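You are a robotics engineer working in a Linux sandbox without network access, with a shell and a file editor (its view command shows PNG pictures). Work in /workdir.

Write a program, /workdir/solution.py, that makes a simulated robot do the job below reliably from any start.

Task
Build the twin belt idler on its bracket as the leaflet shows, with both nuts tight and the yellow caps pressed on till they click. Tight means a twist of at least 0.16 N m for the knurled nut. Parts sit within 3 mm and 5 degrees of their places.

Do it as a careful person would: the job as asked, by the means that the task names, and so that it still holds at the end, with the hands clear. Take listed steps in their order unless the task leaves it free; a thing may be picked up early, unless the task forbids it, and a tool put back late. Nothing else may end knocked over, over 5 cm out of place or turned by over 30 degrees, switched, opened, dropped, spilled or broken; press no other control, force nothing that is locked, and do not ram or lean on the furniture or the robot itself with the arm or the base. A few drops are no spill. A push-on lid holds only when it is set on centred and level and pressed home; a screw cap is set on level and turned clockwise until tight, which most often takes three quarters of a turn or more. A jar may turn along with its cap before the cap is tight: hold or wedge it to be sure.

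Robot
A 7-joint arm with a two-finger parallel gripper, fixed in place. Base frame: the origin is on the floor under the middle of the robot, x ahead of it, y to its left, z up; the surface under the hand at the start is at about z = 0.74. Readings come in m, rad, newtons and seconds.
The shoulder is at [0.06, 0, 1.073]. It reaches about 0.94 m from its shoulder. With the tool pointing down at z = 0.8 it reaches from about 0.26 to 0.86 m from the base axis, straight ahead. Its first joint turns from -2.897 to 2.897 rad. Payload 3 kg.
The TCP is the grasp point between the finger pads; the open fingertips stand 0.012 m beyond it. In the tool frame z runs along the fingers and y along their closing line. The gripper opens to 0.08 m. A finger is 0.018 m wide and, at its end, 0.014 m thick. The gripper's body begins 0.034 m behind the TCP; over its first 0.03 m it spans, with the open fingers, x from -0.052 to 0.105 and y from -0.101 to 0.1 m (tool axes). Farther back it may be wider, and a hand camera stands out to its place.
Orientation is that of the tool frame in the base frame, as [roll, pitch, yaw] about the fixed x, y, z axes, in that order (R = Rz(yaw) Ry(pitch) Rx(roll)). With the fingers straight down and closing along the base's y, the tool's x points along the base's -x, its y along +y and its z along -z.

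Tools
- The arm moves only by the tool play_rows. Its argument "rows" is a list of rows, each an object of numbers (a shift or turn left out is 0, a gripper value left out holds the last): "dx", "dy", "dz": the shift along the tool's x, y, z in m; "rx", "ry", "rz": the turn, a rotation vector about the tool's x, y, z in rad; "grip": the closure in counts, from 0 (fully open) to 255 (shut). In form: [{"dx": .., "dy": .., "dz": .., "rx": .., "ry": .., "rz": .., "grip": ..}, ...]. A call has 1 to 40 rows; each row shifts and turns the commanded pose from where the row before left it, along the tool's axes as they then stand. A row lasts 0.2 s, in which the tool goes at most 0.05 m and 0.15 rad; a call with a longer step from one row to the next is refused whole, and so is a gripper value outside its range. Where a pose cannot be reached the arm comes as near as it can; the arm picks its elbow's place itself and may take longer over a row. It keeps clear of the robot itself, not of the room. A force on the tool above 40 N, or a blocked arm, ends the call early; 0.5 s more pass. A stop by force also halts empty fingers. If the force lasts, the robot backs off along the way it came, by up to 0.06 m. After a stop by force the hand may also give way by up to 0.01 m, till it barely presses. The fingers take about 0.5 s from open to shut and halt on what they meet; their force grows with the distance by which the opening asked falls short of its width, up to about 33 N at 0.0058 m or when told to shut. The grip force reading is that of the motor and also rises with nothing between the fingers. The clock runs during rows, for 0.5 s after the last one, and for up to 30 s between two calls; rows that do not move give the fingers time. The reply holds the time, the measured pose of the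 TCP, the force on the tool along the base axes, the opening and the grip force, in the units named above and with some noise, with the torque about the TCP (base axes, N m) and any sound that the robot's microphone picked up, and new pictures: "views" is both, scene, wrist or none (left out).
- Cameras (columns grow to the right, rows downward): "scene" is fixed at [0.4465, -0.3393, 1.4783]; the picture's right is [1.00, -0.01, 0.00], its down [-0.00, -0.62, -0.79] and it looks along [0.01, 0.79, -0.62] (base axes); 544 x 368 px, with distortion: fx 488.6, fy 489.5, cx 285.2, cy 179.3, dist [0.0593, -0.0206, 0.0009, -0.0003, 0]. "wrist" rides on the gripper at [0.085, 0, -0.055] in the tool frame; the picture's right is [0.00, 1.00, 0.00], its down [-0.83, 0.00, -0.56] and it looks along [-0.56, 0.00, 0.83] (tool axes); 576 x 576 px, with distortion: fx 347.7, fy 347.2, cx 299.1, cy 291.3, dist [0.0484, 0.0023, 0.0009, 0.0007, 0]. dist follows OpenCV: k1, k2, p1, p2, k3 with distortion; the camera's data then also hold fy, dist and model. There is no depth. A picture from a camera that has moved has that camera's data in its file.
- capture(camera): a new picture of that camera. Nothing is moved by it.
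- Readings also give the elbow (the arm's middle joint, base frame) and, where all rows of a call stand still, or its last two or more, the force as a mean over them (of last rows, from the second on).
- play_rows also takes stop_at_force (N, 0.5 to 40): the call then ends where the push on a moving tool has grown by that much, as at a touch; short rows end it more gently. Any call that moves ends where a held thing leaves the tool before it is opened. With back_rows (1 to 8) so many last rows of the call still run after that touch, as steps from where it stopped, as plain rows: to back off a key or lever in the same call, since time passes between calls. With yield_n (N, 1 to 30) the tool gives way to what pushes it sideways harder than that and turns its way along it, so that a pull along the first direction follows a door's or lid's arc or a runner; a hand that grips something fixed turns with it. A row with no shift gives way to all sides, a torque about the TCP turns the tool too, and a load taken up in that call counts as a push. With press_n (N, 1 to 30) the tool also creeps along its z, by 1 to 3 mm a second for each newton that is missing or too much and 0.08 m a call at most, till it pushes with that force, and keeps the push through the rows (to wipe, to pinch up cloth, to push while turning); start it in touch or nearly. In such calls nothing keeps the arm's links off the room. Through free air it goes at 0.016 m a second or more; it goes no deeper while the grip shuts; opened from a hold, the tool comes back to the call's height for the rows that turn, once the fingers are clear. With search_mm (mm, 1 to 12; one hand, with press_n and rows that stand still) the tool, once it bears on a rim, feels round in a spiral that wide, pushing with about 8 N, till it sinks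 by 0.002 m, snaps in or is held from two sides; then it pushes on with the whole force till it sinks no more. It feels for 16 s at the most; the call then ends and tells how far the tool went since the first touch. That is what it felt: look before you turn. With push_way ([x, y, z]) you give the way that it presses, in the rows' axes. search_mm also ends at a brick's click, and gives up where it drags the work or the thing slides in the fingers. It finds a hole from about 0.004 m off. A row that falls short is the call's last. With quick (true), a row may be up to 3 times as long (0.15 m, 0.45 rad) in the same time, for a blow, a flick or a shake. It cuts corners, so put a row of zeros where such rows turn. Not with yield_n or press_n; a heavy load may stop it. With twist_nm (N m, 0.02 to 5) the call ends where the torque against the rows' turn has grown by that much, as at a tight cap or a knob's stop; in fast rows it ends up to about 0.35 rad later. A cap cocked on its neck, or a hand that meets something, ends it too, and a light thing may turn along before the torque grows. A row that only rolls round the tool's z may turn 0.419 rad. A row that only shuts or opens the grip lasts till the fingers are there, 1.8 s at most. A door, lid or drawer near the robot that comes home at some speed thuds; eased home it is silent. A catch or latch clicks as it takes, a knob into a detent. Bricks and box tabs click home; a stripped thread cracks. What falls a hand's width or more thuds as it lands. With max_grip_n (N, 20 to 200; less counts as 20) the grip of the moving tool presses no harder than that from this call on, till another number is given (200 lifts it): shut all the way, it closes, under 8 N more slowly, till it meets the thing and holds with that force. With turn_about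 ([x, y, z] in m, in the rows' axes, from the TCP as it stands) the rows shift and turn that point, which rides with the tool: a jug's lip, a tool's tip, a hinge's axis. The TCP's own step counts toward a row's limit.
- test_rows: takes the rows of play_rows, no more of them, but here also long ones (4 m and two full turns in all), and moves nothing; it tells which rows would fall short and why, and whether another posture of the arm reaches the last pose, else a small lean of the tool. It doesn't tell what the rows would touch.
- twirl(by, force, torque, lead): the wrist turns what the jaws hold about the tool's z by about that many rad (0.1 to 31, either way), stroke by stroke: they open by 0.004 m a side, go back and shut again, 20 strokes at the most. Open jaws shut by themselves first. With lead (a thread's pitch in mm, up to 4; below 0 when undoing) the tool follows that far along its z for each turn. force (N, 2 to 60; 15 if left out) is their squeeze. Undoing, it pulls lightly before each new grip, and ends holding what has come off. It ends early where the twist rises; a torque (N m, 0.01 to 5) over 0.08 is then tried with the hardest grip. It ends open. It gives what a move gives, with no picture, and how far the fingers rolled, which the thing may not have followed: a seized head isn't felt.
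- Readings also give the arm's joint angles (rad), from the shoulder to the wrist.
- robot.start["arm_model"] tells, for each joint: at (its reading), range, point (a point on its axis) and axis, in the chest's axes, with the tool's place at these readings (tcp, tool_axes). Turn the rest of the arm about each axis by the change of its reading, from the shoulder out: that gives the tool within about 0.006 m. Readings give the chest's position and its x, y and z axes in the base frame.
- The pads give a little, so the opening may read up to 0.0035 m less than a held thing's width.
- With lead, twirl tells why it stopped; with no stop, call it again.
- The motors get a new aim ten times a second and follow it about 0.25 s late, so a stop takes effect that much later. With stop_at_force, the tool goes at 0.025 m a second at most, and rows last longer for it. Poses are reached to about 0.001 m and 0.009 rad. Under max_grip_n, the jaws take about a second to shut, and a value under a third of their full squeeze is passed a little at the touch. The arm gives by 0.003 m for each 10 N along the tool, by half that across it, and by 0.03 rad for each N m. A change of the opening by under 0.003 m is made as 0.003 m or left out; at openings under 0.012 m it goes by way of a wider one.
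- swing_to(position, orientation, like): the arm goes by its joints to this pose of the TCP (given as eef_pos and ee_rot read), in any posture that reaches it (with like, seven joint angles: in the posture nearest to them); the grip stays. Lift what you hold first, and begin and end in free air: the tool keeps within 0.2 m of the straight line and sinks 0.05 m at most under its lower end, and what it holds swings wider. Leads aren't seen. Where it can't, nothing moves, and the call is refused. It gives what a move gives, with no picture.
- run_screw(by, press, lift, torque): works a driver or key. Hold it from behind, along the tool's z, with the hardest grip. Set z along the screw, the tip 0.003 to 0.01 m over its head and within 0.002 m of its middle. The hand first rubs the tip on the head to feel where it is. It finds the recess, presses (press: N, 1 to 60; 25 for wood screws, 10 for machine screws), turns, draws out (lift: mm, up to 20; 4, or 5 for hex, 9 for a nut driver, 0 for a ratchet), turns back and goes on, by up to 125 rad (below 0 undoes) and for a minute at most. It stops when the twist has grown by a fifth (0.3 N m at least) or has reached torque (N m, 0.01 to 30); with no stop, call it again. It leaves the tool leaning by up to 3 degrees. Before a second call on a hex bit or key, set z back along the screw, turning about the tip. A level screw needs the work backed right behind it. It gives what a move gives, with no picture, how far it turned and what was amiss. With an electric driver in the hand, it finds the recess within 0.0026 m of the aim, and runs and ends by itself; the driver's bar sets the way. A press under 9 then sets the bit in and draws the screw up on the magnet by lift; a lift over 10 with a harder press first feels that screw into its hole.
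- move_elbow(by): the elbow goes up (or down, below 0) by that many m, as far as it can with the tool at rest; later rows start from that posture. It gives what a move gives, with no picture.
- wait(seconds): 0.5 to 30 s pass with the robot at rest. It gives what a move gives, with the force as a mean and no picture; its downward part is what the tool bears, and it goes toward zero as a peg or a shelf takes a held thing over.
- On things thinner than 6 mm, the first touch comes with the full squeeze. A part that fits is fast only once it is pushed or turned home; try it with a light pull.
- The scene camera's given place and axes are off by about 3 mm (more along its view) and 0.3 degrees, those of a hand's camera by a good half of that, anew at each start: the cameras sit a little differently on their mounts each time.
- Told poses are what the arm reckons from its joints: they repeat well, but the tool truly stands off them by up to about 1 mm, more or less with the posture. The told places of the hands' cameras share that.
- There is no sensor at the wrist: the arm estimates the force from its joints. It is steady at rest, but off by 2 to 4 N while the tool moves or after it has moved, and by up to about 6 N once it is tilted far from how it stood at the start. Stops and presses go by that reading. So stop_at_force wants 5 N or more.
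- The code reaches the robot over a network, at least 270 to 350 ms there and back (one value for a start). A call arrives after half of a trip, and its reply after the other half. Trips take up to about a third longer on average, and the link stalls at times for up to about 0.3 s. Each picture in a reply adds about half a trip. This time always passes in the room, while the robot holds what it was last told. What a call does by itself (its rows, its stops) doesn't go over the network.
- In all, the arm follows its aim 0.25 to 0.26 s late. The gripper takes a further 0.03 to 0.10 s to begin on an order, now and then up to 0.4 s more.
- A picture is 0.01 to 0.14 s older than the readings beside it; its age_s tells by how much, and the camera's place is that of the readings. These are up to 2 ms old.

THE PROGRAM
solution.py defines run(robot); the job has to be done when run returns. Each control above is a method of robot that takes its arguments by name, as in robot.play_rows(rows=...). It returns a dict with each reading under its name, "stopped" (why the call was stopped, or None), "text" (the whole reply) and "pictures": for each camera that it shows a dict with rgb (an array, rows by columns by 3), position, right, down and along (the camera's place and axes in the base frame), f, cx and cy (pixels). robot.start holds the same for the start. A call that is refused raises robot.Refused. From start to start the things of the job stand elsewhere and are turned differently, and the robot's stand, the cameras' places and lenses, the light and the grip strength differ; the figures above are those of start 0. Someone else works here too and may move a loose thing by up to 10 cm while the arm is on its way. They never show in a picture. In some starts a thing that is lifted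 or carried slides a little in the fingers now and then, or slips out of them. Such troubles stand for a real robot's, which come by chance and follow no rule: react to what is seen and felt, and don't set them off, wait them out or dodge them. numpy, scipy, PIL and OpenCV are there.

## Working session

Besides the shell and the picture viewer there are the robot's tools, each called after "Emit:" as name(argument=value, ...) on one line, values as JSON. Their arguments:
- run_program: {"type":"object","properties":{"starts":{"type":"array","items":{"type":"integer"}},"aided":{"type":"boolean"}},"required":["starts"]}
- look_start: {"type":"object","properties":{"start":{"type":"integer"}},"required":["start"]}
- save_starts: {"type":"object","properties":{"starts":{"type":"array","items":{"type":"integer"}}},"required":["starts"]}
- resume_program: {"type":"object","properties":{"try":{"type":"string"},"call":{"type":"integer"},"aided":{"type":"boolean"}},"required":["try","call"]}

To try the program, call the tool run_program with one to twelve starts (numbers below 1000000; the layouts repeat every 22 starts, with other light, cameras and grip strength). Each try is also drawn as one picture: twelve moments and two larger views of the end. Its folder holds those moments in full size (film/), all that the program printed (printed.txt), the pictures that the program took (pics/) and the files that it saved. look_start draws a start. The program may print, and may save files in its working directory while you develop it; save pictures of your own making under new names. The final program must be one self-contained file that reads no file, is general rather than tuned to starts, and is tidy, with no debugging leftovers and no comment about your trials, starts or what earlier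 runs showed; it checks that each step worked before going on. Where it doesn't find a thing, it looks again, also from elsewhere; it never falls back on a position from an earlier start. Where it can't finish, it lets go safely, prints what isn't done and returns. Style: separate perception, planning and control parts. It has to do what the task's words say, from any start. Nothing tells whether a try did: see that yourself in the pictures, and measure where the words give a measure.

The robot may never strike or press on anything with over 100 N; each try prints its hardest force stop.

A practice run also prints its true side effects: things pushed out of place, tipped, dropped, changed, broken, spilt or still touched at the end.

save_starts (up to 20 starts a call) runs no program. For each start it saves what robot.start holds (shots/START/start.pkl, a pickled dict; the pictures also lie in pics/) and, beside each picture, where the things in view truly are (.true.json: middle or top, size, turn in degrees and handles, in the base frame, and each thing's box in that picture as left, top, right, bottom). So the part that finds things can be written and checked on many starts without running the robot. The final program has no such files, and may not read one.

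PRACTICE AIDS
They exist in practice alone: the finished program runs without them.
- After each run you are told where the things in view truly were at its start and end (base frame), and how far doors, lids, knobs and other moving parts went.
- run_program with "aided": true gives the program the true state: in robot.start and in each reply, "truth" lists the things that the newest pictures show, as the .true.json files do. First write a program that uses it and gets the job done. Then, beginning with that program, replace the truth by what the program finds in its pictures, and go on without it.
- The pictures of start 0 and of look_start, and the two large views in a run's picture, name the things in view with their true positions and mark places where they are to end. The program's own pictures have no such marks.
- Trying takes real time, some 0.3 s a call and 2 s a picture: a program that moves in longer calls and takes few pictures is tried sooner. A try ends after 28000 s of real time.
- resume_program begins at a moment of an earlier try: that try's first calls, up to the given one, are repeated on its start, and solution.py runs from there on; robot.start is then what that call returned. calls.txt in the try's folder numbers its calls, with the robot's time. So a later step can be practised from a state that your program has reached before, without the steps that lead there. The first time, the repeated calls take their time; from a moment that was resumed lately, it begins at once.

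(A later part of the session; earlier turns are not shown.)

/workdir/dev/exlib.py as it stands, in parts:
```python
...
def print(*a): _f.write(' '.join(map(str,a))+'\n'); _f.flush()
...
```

```bash
cd /workdir; grep -B14 -A2 'missed the rubber' runs/048_start523/log.txt | cut -c1-190; python3 - <<'E'
import glob,re
for f in sorted(glob.glob('runs/04[68]*/log.txt')):
    T=open(f).read()
    print(f[5:17],''.join(re.findall(r'TWIST (\d)',T)),[m for m in re.findall(r'INSERT (.*? [1-9]) wind',T)],'slid',T.count('SLID'),'resc',T.count('RESCUE'),'over',T.count('OVER'),'rounds',T.count('ROUND'),'relax',T.count('RELAX'),'caught',len(re.findall(r'stop_at_force.*stopped',T)),'thud',T.count('thud'),'survey',T.count('survey'))
E
grep -B3 -A1 'TWIST' runs/048_start532/log.txt | tail -22 | cut -c1-200
```

```text
  #29 t106/105 2 {'views': 'wrist'} [0.3004, 0.7949, 0.7733] F [0.1, -0.7, 0.4] T -0.09 q7 -2.787 w 0.028 0.2 
  #30 t107/107 3 {'views': 'wrist'} [0.3004, 0.7949, 0.7733] F [-0.1, -0.8, 0.1] T -0.09 q7 -2.787 w 0.028 0.0 
  #31 t109/107 2  [0.3004, 0.7949, 0.7733] F [0.3, -0.9, 0.2] T -0.07 q7 -2.787 w 0.0419 0.0 
  #32 t110/109 2 {'views': 'wrist'} [0.3004, 0.7949, 0.7733] F [0.0, -0.8, 0.1] T -0.09 q7 -2.787 w 0.028 0.1 
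  #33 t112/111 3 {'views': 'wrist'} [0.3004, 0.7949, 0.7733] F [0.1, -0.7, 0.0] T -0.09 q7 -2.787 w 0.028 0.0 
  #34 t114/112 2  [0.3004, 0.7949, 0.7733] F [0.0, -0.7, 0.3] T -0.1 q7 -2.787 w 0.0419 0.0 
  #35 t115/114 2 {'views': 'wrist'} [0.3004, 0.7949, 0.7733] F [0.3, -0.9, 0.2] T -0.06 q7 -2.787 w 0.027 0.0 
  #36 t117/116 3 {'views': 'wrist'} [0.3004, 0.7949, 0.7733] F [0.2, -0.7, -0.1] T -0.07 q7 -2.787 w 0.027 0.0 
  #37 t119/117 2  [0.3004, 0.7949, 0.7733] F [0.2, -0.8, 0.1] T -0.08 q7 -2.787 w 0.0419 0.2 
  #38 t120/119 2 {'views': 'wrist'} [0.3004, 0.7949, 0.7733] F [0.2, -0.7, 0.3] T -0.08 q7 -2.787 w 0.028 0.1 
  #39 t122/120 3 {'views': 'wrist'} [0.3004, 0.7949, 0.7733] F [0.0, -0.8, 0.2] T -0.09 q7 -2.787 w 0.028 0.0 
  #40 t124/121 2  [0.3004, 0.7949, 0.7733] F [0.1, -0.7, 0.3] T -0.09 q7 -2.787 w 0.0419 0.1 
  #41 t125/123 2 {'views': 'wrist'} [0.3004, 0.7949, 0.7733] F [0.1, -0.7, 0.0] T -0.08 q7 -2.787 w 0.027 0.0 
  #42 t127/125 3 {'views': 'wrist'} [0.3004, 0.7949, 0.7733] F [0.1, -0.8, 0.3] T -0.08 q7 -2.787 w 0.027 0.1 
TROUBLE the fingers missed the rubber mount
  #43 t128/126 3 {'views': 'wrist'} [0.3004, 0.7949, 0.7733] F [0.1, -0.7, -0.1] T -0.09 q7 -2.787 w 0.027 0.0 
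  #44 t130/128 2  [0.3004, 0.7949, 0.7733] F [0.4, -0.6, 0.1] T -0.07 q7 -2.787 w 0.0419 0.0 
046_start379 1212 [] slid 3 resc 0 over 0 rounds 1 relax 0 caught 1 thud 0 survey 2
046_start512 1212 [] slid 0 resc 0 over 2 rounds 2 relax 0 caught 0 thud 0 survey 1
046_start513 1212 [] slid 0 resc 0 over 5 rounds 0 relax 0 caught 0 thud 0 survey 1
046_start514 1212 [] slid 1 resc 0 over 1 rounds 4 relax 0 caught 2 thud 0 survey 1
046_start515 1212 [] slid 1 resc 0 over 2 rounds 2 relax 0 caught 0 thud 0 survey 1
046_start516 1212 [] slid 1 resc 0 over 2 rounds 0 relax 0 caught 0 thud 0 survey 2
046_start517 1212 [] slid 0 resc 0 over 2 rounds 4 relax 0 caught 0 thud 1 survey 2
046_start518 1212 ['left liner 1'] slid 3 resc 0 over 0 rounds 6 relax 0 caught 1 thud 2 survey 1
046_start519 101212 ['left liner 1'] slid 0 resc 0 over 1 rounds 0 relax 0 caught 2 thud 0 survey 1
046_start520 12012 ['right liner 1'] slid 3 resc 0 over 4 rounds 1 relax 1 caught 1 thud 0 survey 1
046_start521 1212 ['right liner 1'] slid 2 resc 0 over 0 rounds 3 relax 0 caught 1 thud 0 survey 2
046_start522 1212 [] slid 0 resc 0 over 2 rounds 0 relax 0 caught 0 thud 0 survey 1
048_start523 1212 ['left liner 1'] slid 0 resc 0 over 2 rounds 2 relax 0 caught 1 thud 0 survey 1
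048_start524 1212 [] slid 1 resc 0 over 0 rounds 6 relax 0 caught 2 thud 1 survey 1
048_start525 1212 [] slid 0 resc 0 over 0 rounds 0 relax 0 caught 0 thud 0 survey 1
048_start526 1212 ['left liner 1'] slid 1 resc 0 over 1 rounds 0 relax 0 caught 2 thud 0 survey 1
048_start527 1212 ['left liner 1'] slid 0 resc 0 over 4 rounds 0 relax 0 caught 1 thud 0 survey 2
048_start528 1212 ['right liner 1'] slid 0 resc 0 over 0 rounds 0 relax 0 caught 2 thud 0 survey 1
048_start529 1212 [] slid 0 resc 1 over 1 rounds 6 relax 0 caught 0 thud 0 survey 1
048_start530 1212 [] slid 0 resc 0 over 4 rounds 0 relax 0 caught 0 thud 0 survey 1
048_start531 1212 [] slid 0 resc 0 over 4 rounds 2 relax 0 caught 0 thud 0 survey 2
048_start532 1212 [] slid 0 resc 0 over 4 rounds 0 relax 0 caught 3 thud 0 survey 1
048_start536 1212 [] slid 1 resc 0 over 4 rounds 2 relax 0 caught 0 thud 0 survey 1
048_start537 1212 [] slid 1 resc 0 over 3 rounds 2 relax 0 caught 0 thud 0 survey 1
  #206 t559/843 3  [0.4601, 0.5881, 0.8328] F [-0.4, -0.8, -0.1] T -0.1 q7 -1.211 w 0.0291 35.0 
  #207 t560/856 20 {'twist_nm': 0.19} [0.4598, 0.5883, 0.8328] F [-2.0, 0.3, 0.7] T -0.18 q7 -1.19 w 0.0292 34.6 ['stopped in row 2: the torque grew by the amount asked; the commanded pose is now the 
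TWIST 1
  #208 t562/872 3  [0.4593, 0.5883, 0.8329] F [-2.7, 0.5, 1.0] T 0.13 q7 -0.934 w 0.0291 34.5 
--
  #211 t566/881 3  [0.4597, 0.588, 0.8333] F [-0.6, -0.5, -0.2] T -0.09 q7 -1.215 w 0.0401 0.1 
  #212 t568/887 3  [0.4597, 0.588, 0.8333] F [-0.3, -0.4, -0.4] T -0.09 q7 -1.215 w 0.0291 35.7 
  #213 t569/896 20 {'twist_nm': 0.19} [0.4594, 0.5882, 0.8333] F [-1.0, 0.0, 0.2] T -0.1 q7 -1.197 w 0.0292 35.3 ['stopped in row 2: the torque grew by the amount asked; the commanded pose is now the 
TWIST 2
  #214 t570/909 3  [0.4593, 0.5882, 0.8332] F [-1.3, -0.5, 1.1] T -0.08 q7 -0.935 w 0.0291 35.1 
--
  #252 t676/1251 3  [0.5181, 0.5284, 0.8333] F [-1.0, -0.1, 0.7] T -0.02 q7 -1.201 w 0.0401 0.0 
  #253 t678/1262 3  [0.5182, 0.5284, 0.8331] F [0.2, 0.4, 0.3] T -0.12 q7 -1.196 w 0.0292 35.2 
  #254 t679/1274 20 {'twist_nm': 0.19} [0.5178, 0.5288, 0.8331] F [-0.4, 1.7, -0.1] T -0.25 q7 -1.183 w 0.0291 34.7 ['stopped in row 2: the torque grew by the amount asked; the commanded pose is now t
TWIST 1
  #255 t681/1286 3  [0.5182, 0.5284, 0.833] F [-0.1, 0.2, 1.0] T 0.16 q7 -0.923 w 0.0291 35.0 
--
  #258 t685/1293 3  [0.5181, 0.5294, 0.8329] F [0.0, -0.5, 1.4] T -0.04 q7 -1.201 w 0.0401 0.0 
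  #259 t687/1300 3  [0.5179, 0.5292, 0.8329] F [-0.4, -1.3, 1.3] T -0.06 q7 -1.201 w 0.0292 34.8 
  #260 t688/1307 20 {'twist_nm': 0.19} [0.5179, 0.5292, 0.8329] F [-0.4, -0.8, 1.6] T -0.08 q7 -1.183 w 0.0291 34.3 ['stopped in row 2: the torque grew by the amount asked; the commanded pose is now t
TWIST 2
  #261 t690/1317 3  [0.5181, 0.5293, 0.8328] F [-1.1, -0.5, 0.8] T 0.18 q7 -0.923 w 0.0291 35.0 
```

```bash
cd /workdir && ls && wc -l src/* && cat dev/clean.sh
```

```text
dev
final_038.py
pics
runs
shots
solution.py
src
src_bak1
src_bak2
src_bak3
src_bak4
start0
  281 src/00_model.py
  254 src/10_view.py
  352 src/20_parts.py
  301 src/30_plan.py
  166 src/40_arm.py
  435 src/50_job.py
 1789 total
#!/bin/bash
cd /workdir && cat src/*.py | grep -v '^\s*\(dbg\|tag\)(' > ${1:-solution.py} && python3 -c "import ast;ast.parse(open('${1:-solution.py}').read())"
```

```bash
cd /workdir && cat src/40_arm.py
```

```text
# =============================================================================
# Control
# =============================================================================

ROW_SECONDS, MOST_ROWS, ROW_SHIFT, ROW_TURN, ROW_ROLL = 0.2, 40, 0.048, 0.14, 0.41
STILL = {"dx": 0.0}
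EASY_JOINTS = 0.0, 0.0, 2.1, 0.0, 1.0, 0.0  # all but the first, with the hand upright at shoulder height
HOLDING_FORCE = 1.0
SPIRALS = 1.2 * MM, 3 * MM
YIELD = 0.3 * MM    # how far the arm gives for each newton along the fingers
GIVE = 0.5 * MM     # how far the hand lags its aim for each newton that it presses with


def row(shift, rotation=(0.0, 0.0, 0.0)):
    return dict(zip(("dx", "dy", "dz", "rx", "ry", "rz"), map(float, (*shift, *rotation))))


def clipped(vector, length):
    return vector * length / max(np.linalg.norm(vector), length)


def grip_row(opening):
    return {"grip": int(np.clip(round(255 * (1 - opening / FULL_OPENING)), 0, 255))}


class Arm:
    """Moves the hand through poses. Rows count from the robot's last aim, so that aim is tracked here."""

    def __init__(self, robot):
        self.robot, self.sounds = robot, set()
        self.start_from(robot.start)

    def start_from(self, reading):
        self.reading = reading
        self.aim_tcp, self.aim_axes = self.tcp, self.axes
        self.pose = self.measured_pose(bearing(self.tcp) + np.pi - self.reading["joint angles"][6])

    def measured_pose(self, rough_heading):
        side = self.axes[:, 0]
        return Pose(self.tcp, rough_heading + wrap(np.arctan2(side[1], side[0]) - rough_heading), np.arcsin(side[2]))

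    @property
    def tcp(self):
        return np.array(self.reading["eef_pos"], float)

    @property
    def axes(self):
        return Rotation.from_euler("xyz", self.reading["ee_rot"]).as_matrix()

    @property
    def opening(self):
        return self.reading["gripper_width"]

    @property
    def lost_load(self):
        return "left the tool" in (self.reading["stopped"] or "")

    @property
    def heard_click(self):
        return any(word in sound for sound in self.sounds for word in ("click", "snap"))

    @property
    def contorted(self):
        """Whether the upper arm or the forearm has rolled so far that joints may run into their stops."""
        joints = self.reading["joint angles"]
        return abs(joints[2]) > 1.1 or abs(joints[4]) > 1.8

    def swing(self, pose):
        """Go by the joints to an upright pose in free air, and into the posture that has the elbow on top."""
        angles = Rotation.from_matrix(pose.axes).as_euler("xyz")
        with suppress(self.robot.Refused):
            self.start_from(self.robot.swing_to(position=pose.tcp.tolist(), orientation=angles.tolist(),
                                                like=[float(bearing(pose.tcp)), *EASY_JOINTS]))

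    def play(self, rows, in_touch=False, **options):
        """Play rows and follow the aim along. Tells whether they ran to their end."""
        self.reading = self.robot.play_rows(rows=rows, **options)
        self.sounds.add(str(self.reading.get("heard")))
        for step in rows:
            self.aim_tcp = self.aim_tcp + self.aim_axes @ [step.get(key, 0.0) for key in ("dx", "dy", "dz")]
            self.aim_axes = self.aim_axes @ turn([step.get(key, 0.0) for key in ("rx", "ry", "rz")])
        miss, twist = self.tcp - self.aim_tcp, Rotation.from_matrix(self.aim_axes.T @ self.axes).as_rotvec()
        arrived = not self.reading["stopped"] and np.linalg.norm(miss) < 6 * MM and np.linalg.norm(twist) < 0.05
        if arrived and in_touch:
            return True
        self.aim_tcp = self.aim_tcp + (0.5 if arrived else 1.0) * miss
        self.aim_axes = self.aim_axes @ turn((0.3 if np.linalg.norm(twist) < 0.03 else 1.0) * twist)
        if not arrived:
            self.pose = self.measured_pose(self.pose.heading)
        return arrived

    def move(self, *poses, speed=0.2, opening=None, **options):
        """Go through the poses in turn and come to rest. Tells whether the hand got there."""
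        steps = steps_through([self.pose, *poses], speed * ROW_SECONDS, ROW_TURN - 0.02)
        while steps:
            batch, steps = steps[:MOST_ROWS - 2], steps[MOST_ROWS - 2:]
            rows, tcp, axes = [], self.aim_tcp, self.aim_axes
            for pose in batch:
                shift = clipped((pose.tcp - tcp) @ axes, ROW_SHIFT)
                rotation = clipped(Rotation.from_matrix(axes.T @ pose.axes).as_rotvec(), ROW_TURN)
                rows.append(row(shift, rotation))
                tcp, axes = tcp + axes @ shift, axes @ turn(rotation)
            if opening is not None:
                rows[0].update(grip_row(opening))
            self.pose = batch[-1]
            if not self.play(rows + [STILL] * 2, **(dict(options, views="none") if steps else options)):
                return False
        return True

    def drag(self, tcp):
        """Take the TCP to a point, letting the hand turn where a joint is at its stop."""
        for _ in range(8):
            if self.move(replace(self.pose, tcp=tcp)) or self.reading["stopped"]:
                break

    def grip(self, opening, **options):
        self.play([grip_row(opening), STILL], **options)

    def grips(self):
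        """Whether the fingers hold something. On rubber their force flickers, so a low reading is taken again."""
        if self.reading["grip_force"] < HOLDING_FORCE:
            self.play([STILL] * 3, views="wrist")
        return self.opening > 4 * MM and self.reading["grip_force"] >= HOLDING_FORCE

    def feel_round(self, radius, force=8.0):
        """Push down lightly while going round in a spiral, so that a part that has caught finds its way on."""
        middle = self.pose.shifted(-force * YIELD * UP)
        count = 8 * round(1 + radius / (0.7 * MM))
        spiral = [middle.shifted(radius * (i + 1) / count * level(i * np.pi / 4)) for i in range(count)]
        self.move(middle, *spiral, middle, in_touch=True)
        self.pose = replace(self.pose, tcp=self.tcp)

    def lower(self, z, spirals=SPIRALS):
        """Go straight down to this height. Tells whether the hand got there.

        Wherever it catches, it feels round in these spirals one by one; 0 stands for a plain new try.
        """
        caught, untried = np.inf, []
        for _ in range(10):
            self.move(self.pose.at_height(z), speed=0.025, stop_at_force=8)
            dbg('lower', '%.1f' % ((self.tcp[2] - z) * 1e3), untried)
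            if self.lost_load or self.tcp[2] < z + 1.5 * MM:
                return not self.lost_load
            if self.tcp[2] < caught - 2 * MM:
                caught, untried = self.tcp[2], list(spirals)
            if not untried:
                break
            if radius := untried.pop(0):
                self.feel_round(radius)
            if self.lost_load:
                break
        return False

    def roll(self, angle, sink=0.0, step=ROW_ROLL):
        """Rows that roll the upright hand clockwise by this angle, as seen from above, while it sinks."""
        count = max(1, int(np.ceil(abs(angle) / step)))
        self.pose = Pose(self.pose.tcp - sink * UP, self.pose.heading - angle)
        return [row((0, 0, sink / count), (0, 0, angle / count))] * count

    def press(self, force):
        """Press along the fingers for two seconds."""
        self.play([STILL] * 10, press_n=force)
        self.pose = replace(self.pose, tcp=self.tcp)
        self.aim_tcp = self.tcp + GIVE * force * self.axes[:, 2]
```

```bash
cd /workdir && cat src/50_job.py
```

```text
# =============================================================================
# The job
# =============================================================================

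# (x, y, z) in the bracket's frame, swing and lean of the poses that calibrate the hand's camera.
CALIBRATION_POSES = [((-0.03, -0.02, 0.12), 0.8, 0), ((0, 0, 0.125), 0, 0.35),
                     ((-0.03, 0.02, 0.12), -0.8, 0), ((-0.09, 0, 0.11), 0, -0.25)]
# (distance from the shoulder, angle from the bracket) of the places where parts are looked for, round by round.
SURVEY = [[(0.68, -0.32), (0.74, -0.55), (0.68, 0.32), (0.74, 0.55)],
          [(0.8, 0.4), (0.6, 0.45), (0.6, -0.45), (0.8, -0.4)],
          [(0.72, -0.8), (0.55, -0.7), (0.52, -0.1), (0.52, 0.15), (0.55, 0.7), (0.72, 0.8)]]
SEARCH = [*product([0.38], np.linspace(-0.7, 0.7, 4)), *product((0.52, 0.66, 0.8), np.linspace(-0.75, 0.75, 7))]
SEEN, PLAINLY_SEEN = 0.35, 0.55     # likenesses from which a part counts as being there
SEAT_TOLERANCE = 2.2 * MM
RUBBER_GRIP = 27.6 * MM             # the opening that holds a rubber mount and leaves it round
SQUEEZE = {NUT: {"max_grip_n": 33}, CAP: {"max_grip_n": 24}}
ATTEMPTS = 6


class Job:
    def __init__(self, robot):
        self.robot, self.arm = robot, Arm(robot)
        self.mount, self.bench = np.zeros(6), None
        self.hold = None        # how the part in the fingers is taken to sit
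        self.last_seen = None   # how a picture last showed it to sit

    def relax(self):
        """Rise into free air and swing into an easy posture there."""
        arm, rest = self.arm, resting(bearing(self.arm.tcp))
        for pose in (self.bench.raised(arm.pose, self.hold) if self.bench else arm.pose, rest):
            arm.drag(pose.tcp)
            self.check_way()
        if arm.tcp[2] > FREE_AIR_Z:
            arm.swing(rest)
            self.check_way()
        dbg('RELAX', arm.reading['joint angles'])

    def check_way(self):
        """Make sure that the last move met nothing and lost nothing."""
        if self.arm.reading["stopped"] and not self.arm.lost_load:
            raise Trouble(f"the arm was {self.arm.reading['stopped']}")
        if self.hold and not self.arm.grips():
            raise Trouble(f"the {self.hold.kind.name} slipped out of the fingers")

    def travel(self, goal, opening=None, **options):
        """Go to a pose over the top of everything. The fingers change their opening once they are up."""
        arm = self.arm
        for fell_short in (False, True):
            if fell_short or (arm.contorted and not self.hold):
                self.relax()
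            way = self.bench.route(arm.pose, goal, opening or arm.opening, self.hold) if self.bench else [goal]
            rise_first = opening is not None and len(way) > 1 and way[0].tcp[2] > arm.tcp[2] + 5 * MM
            arrived = (not rise_first or arm.move(way.pop(0))) and arm.move(*way, opening=opening, **options)
            self.check_way()
            if arrived:
                return
        raise Trouble("the arm does not get there")

    # ----- looking ---------------------------------------------------------

    def view(self):
        """The hand camera's picture from the last move."""
        view = View(self.arm.reading["pictures"]["wrist"], self.mount)
        view.hide_fingers(self.arm.tcp, self.arm.axes, self.arm.opening)
        return view

    def look_from(self, pose, opening=FULL_OPENING):
        self.travel(pose, opening, views="wrist")
        return self.view()

    def find_bracket(self):
        """Look where the fixed camera shows something red, then all along the table."""
        hints = [bracket.origin for bracket, _ in spot_brackets(View(self.robot.start["pictures"]["scene"]))[:3]]
        hints += [0.7 * level(angle) + ROUGH_TABLE_Z * UP for angle in np.arange(1.5, -1.6, -0.5)]
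        for point in hints:
            for _ in range(2):
                view = self.look_from(lookout(point, 0.2))
                spots = spot_brackets(view)
                if not spots:
                    break
                bracket, match = fit_bracket(view, spots[0][0], 4 * MM, (12, 8, 4, 2.5))
                if spots[0][1] and match > 0.7:
                    return bracket, view
                point = spots[0][0].origin
        raise Impasse("the bracket is nowhere to be seen")

    def get_ready(self):
        """Find the bracket, calibrate the hand's camera on it, and find the leaflet, the cards and the parts."""
        bracket, first = self.find_bracket()
        facing = bearing(bracket.origin) + wrap(2 * (bracket.yaw - bearing(bracket.origin))) / 2
        sightings = [(first, bracket)]
        for place, swing, lean in CALIBRATION_POSES:
            view = self.look_from(Pose(Bracket(bracket.origin, facing).point(*place), facing + np.pi + swing, lean))
            sightings.append((view, fit_bracket(view, bracket, 4 * MM, (12, 8, 4, 2.5))[0]))
        self.mount, bracket, misfit = calibrate(sightings)
        if misfit > 0.5:
            raise Impasse("the pictures of the bracket do not agree")
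        self.bench = Bench(bracket, find_leaflet([view for view, _ in sightings], bracket))
        dbg('calib', self.mount * 1e3, bracket, misfit, self.bench.leaflet)
        cards = find_cards([first, *self.survey([first])], bracket)
        self.bench.cards = cards[self.bench.may_stand(cards)]

    def survey(self, earlier=()):
        """Look over the table, ever more widely and at last for faint matches too, until each part is seen twice."""
        bench, views = self.bench, []
        for places, least_score in zip(SURVEY, (0.45, 0.45, 0.27)):
            views += [self.look_from(lookout(bench.place(*place) + CARD_HEIGHT * UP, 0.25)) for place in places]
            bench.leaflet = find_leaflet([*earlier, *views[:4]], bench.bracket) or bench.leaflet
            parts = find_parts(views, bench.floors, bench.may_stand, least_score)
            bench.loose = [part for part in parts if part.looks > 1]
            dbg('survey', bench.leaflet, [(p.kind.name, p.foot.round(3).tolist(), round(float(p.score), 2)) for p in bench.loose])
            if not any(bench.lacks(kind) for kind in KINDS):
                break
        return views

    def look_round(self, point):
        """Pictures of a point of the table from three sides, with what is known to be there taken out of them."""
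        bench = self.bench
        views = [self.look_from(lookout(point, *where)) for where in ((0.2, -0.06), (0.16, 0.0), (0.2, 0.06))]
        known = bench.loose + [bench.seated(step) for step in bench.done]
        for view in views:
            view.explain(placed_outline(part, view.eye) for part in known)
            if bench.leaflet:
                view.hide(bench.leaflet.surface + 40 * MM * UP)
        return views

    def look_for(self, kind, point):
        """The best match for a stray part near this point, if any. A distant match gets a closer look."""
        views = []
        for _ in range(2):
            point = np.r_[point[:2], self.bench.bracket.table_z]
            views += self.look_round(point)
            part = find_stray(views, kind, point, self.bench.may_lie)
            dbg('ROUND', kind.name, point, part and (part.middle, 'tilt %.2f score %.2f' % (part.tilt, part.score)))
            tag(kind='stray', name=kind.name, foot=part.foot, axes=part.axes) if part else None
            if not part or part.score < SEEN or np.linalg.norm((part.middle - point)[:2]) < 50 * MM:
                break
            point = part.middle
        return part

    def search(self, kind, point):
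        """Find a part again: first round the point, then ever farther off."""
        places = sorted((self.bench.place(*place) for place in SEARCH), key=lambda place: np.linalg.norm(place - point))
        best, enough = Part(kind, point, 0.0), SEEN + (0.1 if kind.colour == "yellow" else 0.15)
        for place in [point, *places]:
            best = likeliest([best, self.look_for(kind, place) or best])[0]
            if best.score > enough:
                break
        if best.score < SEEN:
            raise Impasse(f"a {kind.name} is nowhere to be seen")
        return best

    def refit_bracket(self):
        """The bracket as the arm has it in this posture."""
        view = self.view()
        held = [self.hold.part(self.arm.tcp, self.arm.axes).surface] if self.hold else []
        for surface in self.bench.built() + held:
            view.hide(surface)
        bracket, match = fit_bracket(view, self.bench.bracket, 0.5 * MM, (5, 3, 2))
        dbg('refit', (bracket.origin - self.bench.bracket.origin) * 1e3, '%.4f %.2f' % (bracket.yaw - self.bench.bracket.yaw, match))
        return bracket if match > 0.6 else self.bench.bracket

    def find_over_seat(self, step):
        """The step's part at any height on its stud or in its hole, as seen from two sides; None if it is not there."""
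        bench, seated, views = self.bench, self.bench.seated(step), []
        for aside in (-0.04, 0.04):
            views.append(self.look_from(lookout(seated.foot, 0.125, aside)))
            views[-1].eye += seated.foot - bench.seated(step, self.refit_bracket()).foot
        heights = np.arange(-2 * MM, step.entry - step.seat + 2 * MM, 0.3 * MM)
        part = fit_part(views, best_shifted(views, seated, np.outer(heights, UP)), ON_ITS_STUD, (2, 2))
        dbg('OVER', step, (part.foot - seated.foot) * 1e3, '%.2f' % part.score)
        tag(kind='over', name=step.kind.name, foot=part.foot, axes=part.axes, among=part.among)
        return part if part.score > SEEN else None

    # ----- taking and putting down -----------------------------------------

    def see_hold(self, expected, ways, freedoms):
        """How the picture has the part in the fingers, and by how many pixels that is news."""
        arm, kind = self.arm, expected.kind
        if not (arm.grips() and -7.5 * MM < arm.opening - kind.width < 1.5 * MM):
            raise Trouble(f"the fingers have no proper hold of the {kind.name}")
        view, guess = self.view(), expected.part(arm.tcp, arm.axes)
        if kind is MOUNT:
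            guess = replace(guess, squash=0.7 * (1 - arm.opening / kind.width))
        part = fit_part([view], best_shifted([view], guess, shifts_along(ways, 5 * MM)), freedoms, (3, 2))
        apart = min(pixels_apart(view, part, known) for known in (guess, self.hold.part(arm.tcp, arm.axes)))
        dbg('hold', kind.name, 'd', ((part.foot - guess.foot) @ arm.axes) * 1e3, 'score %.2f px %.1f' % (part.score, apart))
        tag(kind='hold', name=kind.name, foot=part.foot, axes=part.axes, squash=part.squash)
        if part.score < 0.2:
            raise Trouble(f"the {kind.name} does not show in the fingers as it should")
        return Hold.measured(part, arm.tcp, arm.axes), apart

    def check_hold(self):
        """Follow the part if it has slid in the fingers since the last look."""
        before, hold, axes = self.last_seen, self.hold, self.arm.axes
        seen, apart = self.see_hold(before, axes.T[::2], leeway((1, 0.3, 1), (0, 0.03), axes))
        if apart > 2.5:
            self.hold = Hold(hold.kind, hold.foot + seen.foot - before.foot, hold.lean + seen.lean - before.lean)
            self.last_seen = seen
            dbg('SLID')

    def close_on(self, kind):
        """Grip a part. A rubber mount is gripped anew until it is neither squashed nor loose."""
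        arm, asked = self.arm, RUBBER_GRIP if kind is MOUNT else 0.0
        arm.grip(asked, views="wrist", **SQUEEZE.get(kind, {}))
        for _ in range(4):
            if kind is MOUNT and not (arm.grips() and abs(arm.opening - RUBBER_GRIP) < 1.4 * MM):
                asked += 0.35 * (RUBBER_GRIP - arm.opening)
                arm.grip(kind.width + JAW_ROOM)
                arm.grip(asked, views="wrist")
        if not arm.grips():
            raise Trouble(f"the fingers missed the {kind.name}")

    def pick(self, part, pose, just_seen=False):
        """Look at the part from just above the pose, then go down and grip it. One just seen may be hidden there."""
        arm, kind = self.arm, part.kind
        if pose is None:
            raise Trouble(f"the hand cannot get at the {kind.name}")
        view = self.look_from(pose.shifted(HOVER * UP), kind.width + JAW_ROOM)
        seen = fit_part([view], best_shifted([view], part, shifts_along(LEVEL_WAYS, 4 * MM)), ON_ITS_FLOOR, (2, 2))
        dbg('hover', (seen.foot - part.foot) * 1e3, '%.2f' % seen.score)
        tag(kind='hover', name=kind.name, foot=seen.foot, axes=seen.axes)
        if seen.score < (SEEN if np.linalg.norm(seen.foot - part.foot) < 1.5 * MM else PLAINLY_SEEN):
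            if not just_seen:
                raise Trouble(f"the {kind.name} is no longer where it was")
            seen = part
        pose = pose.shifted(seen.foot - part.foot)
        if arm.move(pose.shifted(30 * MM * UP), speed=0.05):
            arm.lower(pose.tcp[2], spirals=(0.0,))
        if arm.tcp[2] > pose.tcp[2] + 5 * MM:
            raise Trouble(f"the fingers met something on their way to the {kind.name}")
        if arm.reading["stopped"]:
            arm.move(pose.at_height(arm.tcp[2] + 2.5 * MM))
        hold = Hold.measured(seen, arm.tcp, arm.axes)
        self.hold = replace(hold, foot=hold.foot * [1, 0, 1])
        self.close_on(kind)

    def take(self, step):
        """Take the farthest of the parts that suit the step."""
        bench = self.bench
        choice = [part for part in bench.loose if part.kind is step.kind]
        if not choice:
            raise Trouble(f"no {step.kind.name} has been seen")
        part = max(choice, key=lambda part: distance(part.foot))
        bench.loose.remove(part)
        dbg('TAKE', step, part.foot)
        self.pick(part, bench.grasp(part, step))
        self.last_seen, apart = self.see_hold(self.hold, LEVEL_WAYS, ON_ITS_FLOOR)
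        if apart > 5:
            self.hold = self.last_seen

    def let_go(self):
        self.arm.grip(max(self.hold.kind.width + JAW_ROOM, self.arm.opening + JAW_ROOM / 2))
        self.hold = None

    def put_down(self):
        """Empty the hand. What it still holds is set down on the free table, or failing that right below."""
        arm = self.arm
        if self.hold and arm.grips():
            pose = self.bench.parking(self.hold)
            dbg('PARK', pose, self.hold.lean)
            with suppress(Trouble):
                self.travel(pose.shifted(15 * MM * UP))
            if arm.grips():
                arm.lower(pose.tcp[2], spirals=(0.0,))
        if self.hold:
            self.let_go()

    def retrieve(self, step, stray):
        """Have a stray part stand upright where the hand can take it."""
        bench = self.bench
        for _ in range(ATTEMPTS):
            part = bench.standing(stray)
            if part and bench.grasp(part, step):
                bench.loose.append(part)
                return
            dbg('RESCUE')
            self.pick(stray, bench.rescue(stray), just_seen=True)
            self.put_down()
            stray = self.search(step.kind, self.arm.tcp)
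        raise Trouble(f"the {step.kind.name} does not stay upright")

    # ----- fitting ---------------------------------------------------------

    def set_on(self, step):
        """Take the held part onto its stud or into its hole, as far as the hand can go along, and let go.

        A part that catches is lifted and tried a little aside. Only on a stud does it feel round first,
        since rubber would cling and tip it over.
        """
        arm, bench = self.arm, self.bench
        heading = bench.place_heading(step, self.hold)[1]
        self.travel(self.hold.pose(bench.bracket.point(0, step.y, step.entry + 12 * MM), heading), views="wrist")
        for attempt in range(8 if step.in_hole else 3):
            self.check_hold()
            bracket, hold = self.refit_bracket(), self.hold
            release = bench.release_height(step, hold, heading)
            aim = bracket.point(0, step.y) + 0.8 * MM * np.sqrt(attempt) * level(heading + 0.75 + 2.4 * attempt)
            above, below = (hold.pose(aim + z * UP, heading) for z in (step.entry + 5 * MM, release))
            arrived = arm.move(above, speed=0.025) and arm.lower(below.tcp[2], () if step.in_hole else SPIRALS)
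            dbg('INSERT', step, attempt, 'wind %.2f release %.1f reached %.1f' % (heading - bearing(below.tcp), release * 1e3, (hold.part(arm.tcp, arm.axes).foot[2] - bracket.origin[2]) * 1e3), (arm.tcp - below.tcp) * 1e3)
            if arm.lost_load:
                self.let_go()
                raise Trouble(f"the {step.kind.name} slipped out of the fingers")
            if arrived:
                self.let_go()
                return bracket
            if not arm.move(above.shifted(7 * MM * UP), speed=0.05, views="wrist"):
                break
        raise Trouble(f"the {step.kind.name} does not go on")

    def tighten(self, step, bracket):
        """Turn the nut down stroke by stroke, until it has stood the twist twice running."""
        arm, wide = self.arm, NUT.width + 10 * MM

        def pose(turn_left, heading):
            return Hold.planned(NUT, 0.0).pose(bracket.point(0, step.y, step.seat + turn_left * THREAD_LEAD), heading)

        def wind_back(turn_left, angle):
            start = (least + most + angle) / 2
            arm.play(arm.roll(arm.pose.heading - start) + [STILL])
            if not arm.move(pose(turn_left, start)):
                raise Trouble("the fingers do not get round the nut")

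        least, most = self.bench.stroke(pose(THREAD_ANGLE / 2, 0.0).tcp, wide)
        self.travel(pose(THREAD_ANGLE, np.clip(arm.pose.heading, least, most)), wide)
        strokes = int(np.ceil((THREAD_ANGLE + 1.5) / (most - least)))
        angle, stood = (THREAD_ANGLE + 1.5) / strokes, 0
        for turn_left in np.arange(strokes, 0, -1) * angle:
            wind_back(turn_left, angle)
            arm.play([grip_row(0.0), *arm.roll(angle, angle * THREAD_LEAD), STILL, STILL, grip_row(wide)])
            if arm.opening < wide - 2 * MM:
                arm.grip(wide)
        for _ in range(12):
            wind_back(0.0, 1.5)
            arm.play([grip_row(0.0), STILL, STILL], in_touch=True)
            arm.play(arm.roll(1.2, step=0.06), in_touch=True, twist_nm=TIGHT + 0.03)
            stood = stood + 1 if "torque" in (arm.reading["stopped"] or "") else 0
            dbg('TWIST', stood)
            arm.play([*arm.roll(0.3), STILL, STILL], in_touch=True)
            arm.grip(wide)
            if stood == 2:
                return
        raise Trouble("the nut does not come tight")

    def push_down(self, step, bracket):
        """Bear lightly on the part's top with the fingertips, either side of its bore."""
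        kind, pose = step.kind, self.bench.pushing(step, bracket)
        above = pose.at_height(bracket.origin[2] + step.entry + kind.height + finger_depth(pose.lean) + 3 * MM)
        self.travel(above, 2 * kind.bore + 4 * MM if kind.bore else 0.0)
        self.arm.lower(pose.tcp[2] - MM)

    def press_cap(self, step, bracket):
        """Press on the cap, ever harder, until it clicks."""
        self.push_down(step, bracket)
        for force in (16, 22, 28):
            self.arm.press(force)
            dbg('CAP', force, self.arm.sounds, '%.1f' % ((self.arm.tcp[2] - bracket.origin[2]) * 1e3 - 27))
            if self.arm.heard_click:
                return
        raise Trouble("the cap does not click")

    def check_seat(self, step, bracket):
        """Rise and look whether the part sits where it should. One that has stuck on its way is pushed home."""
        arm, bench = self.arm, self.bench
        arm.move(bench.raised(arm.pose.shifted(30 * MM * UP)), speed=0.1, views="wrist")
        seated = bench.seated(step, bracket)
        part = fit_part([self.view()], seated, ON_ITS_STUD, (3, 2))
        dbg('SEAT', step, (part.foot - seated.foot) * 1e3, '%.2f' % part.score)
        tag(kind='seat', name=step.kind.name, foot=part.foot, axes=part.axes, among=part.among)
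        if part.score > PLAINLY_SEEN and np.linalg.norm(part.foot - seated.foot) < SEAT_TOLERANCE:
            return
        for _ in range(3):
            part = self.find_over_seat(step)
            if part is None:
                break
            if np.linalg.norm(part.foot - bench.seated(step).foot) < SEAT_TOLERANCE:
                return
            self.push_down(step, bracket)
        raise Trouble(f"the {step.kind.name} is not on its seat")

    def recover(self, step):
        """Sort things out after a trouble. Tells whether the step's part is where set_on would have left it."""
        arm, bench, seat = self.arm, self.bench, self.bench.seated(step).foot
        self.put_down()
        if not bench.lacks(step.kind):
            return False
        lost_at, part = arm.tcp, None
        if np.linalg.norm((lost_at - seat)[:2]) < 0.1:
            lost_at, part = (lost_at + seat) / 2, self.find_over_seat(step)
        if part and (step.kind in UNFASTENED or np.linalg.norm(part.foot - seat) < SEAT_TOLERANCE):
            return True
        self.retrieve(step, part or self.search(step.kind, lost_at))
        return False

    def fit(self, step):
        """Do one step of the leaflet, with a new go after each trouble."""
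        self.arm.sounds.clear()
        for attempt in range(ATTEMPTS):
            try:
                bracket = self.bench.bracket
                if attempt == 0 or not self.recover(step):
                    self.take(step)
                    bracket = self.set_on(step)
                if step.kind is NUT:
                    self.tighten(step, bracket)
                if step.kind is CAP:
                    self.press_cap(step, bracket)
                self.check_seat(step, bracket)
                self.bench.done.append(step)
                return
            except Trouble as trouble:
                dbg('TROUBLE', trouble)
                print(f"{step}: {trouble}")
        raise Impasse(f"the {step} cannot be fitted")

    def withdraw(self):
        """Put down what is still held and take the hand clear of everything."""
        self.put_down()
        self.arm.move(self.arm.pose.at_height(max(self.arm.tcp[2], FREE_AIR_Z)))


def run(robot):
    job = Job(robot)
    try:
        job.get_ready()
        for step in STEPS:
            job.fit(step)
        print("The idler is built: both nuts are tight and both caps have clicked.")
    except (Trouble, Impasse, robot.Refused) as reason:
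        left = [str(step) for step in STEPS if not job.bench or step not in job.bench.done]
        print(f"Stopped: {reason}. Not fitted: {', '.join(left)}.")
    job.withdraw()
```

```bash
cd /workdir && ls runs | tail -15; d=$(ls -d runs/048*523*); ls $d; sed -n 20,60p $d/calls.txt | cut -c1-260; head -60 $d/printed.txt | cut -c1-260
```

```text
046_start521
046_start522
047_start519
048_start523
048_start524
048_start525
048_start526
048_start527
048_start528
048_start529
048_start530
048_start531
048_start532
048_start536
048_start537
calls.txt
film
film.png
log.pkl
log.txt
pics
printed.txt
solution.py
20 69.6 s play_rows
21 77.0 s play_rows
22 79.3 s play_rows
23 81.2 s play_rows
24 88.0 s play_rows
25 89.9 s play_rows
26 99.2 s play_rows
27 101.4 s play_rows
28 104.0 s play_rows
29 105.6 s play_rows
30 107.3 s play_rows
31 109.0 s play_rows
32 110.5 s play_rows
33 112.2 s play_rows
34 113.9 s play_rows
35 115.3 s play_rows
36 117.0 s play_rows
37 118.8 s play_rows
38 120.2 s play_rows
39 121.9 s play_rows
40 123.7 s play_rows
41 125.1 s play_rows
42 126.8 s play_rows
43 128.5 s play_rows
44 130.3 s play_rows
45 132.2 s play_rows
46 140.3 s play_rows
47 142.1 s play_rows
48 144.0 s play_rows
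49 175.7 s play_rows
50 177.6 s play_rows
51 179.5 s play_rows
52 218.1 s play_rows
53 220.2 s play_rows
54 222.8 s play_rows
55 224.4 s play_rows
56 229.5 s play_rows
57 231.5 s play_rows
58 233.3 s play_rows
59 234.7 s play_rows
60 237.0 s play_rows
right rubber mount: the fingers missed the rubber mount
The idler is built: both nuts are tight and both caps have clicked.
```

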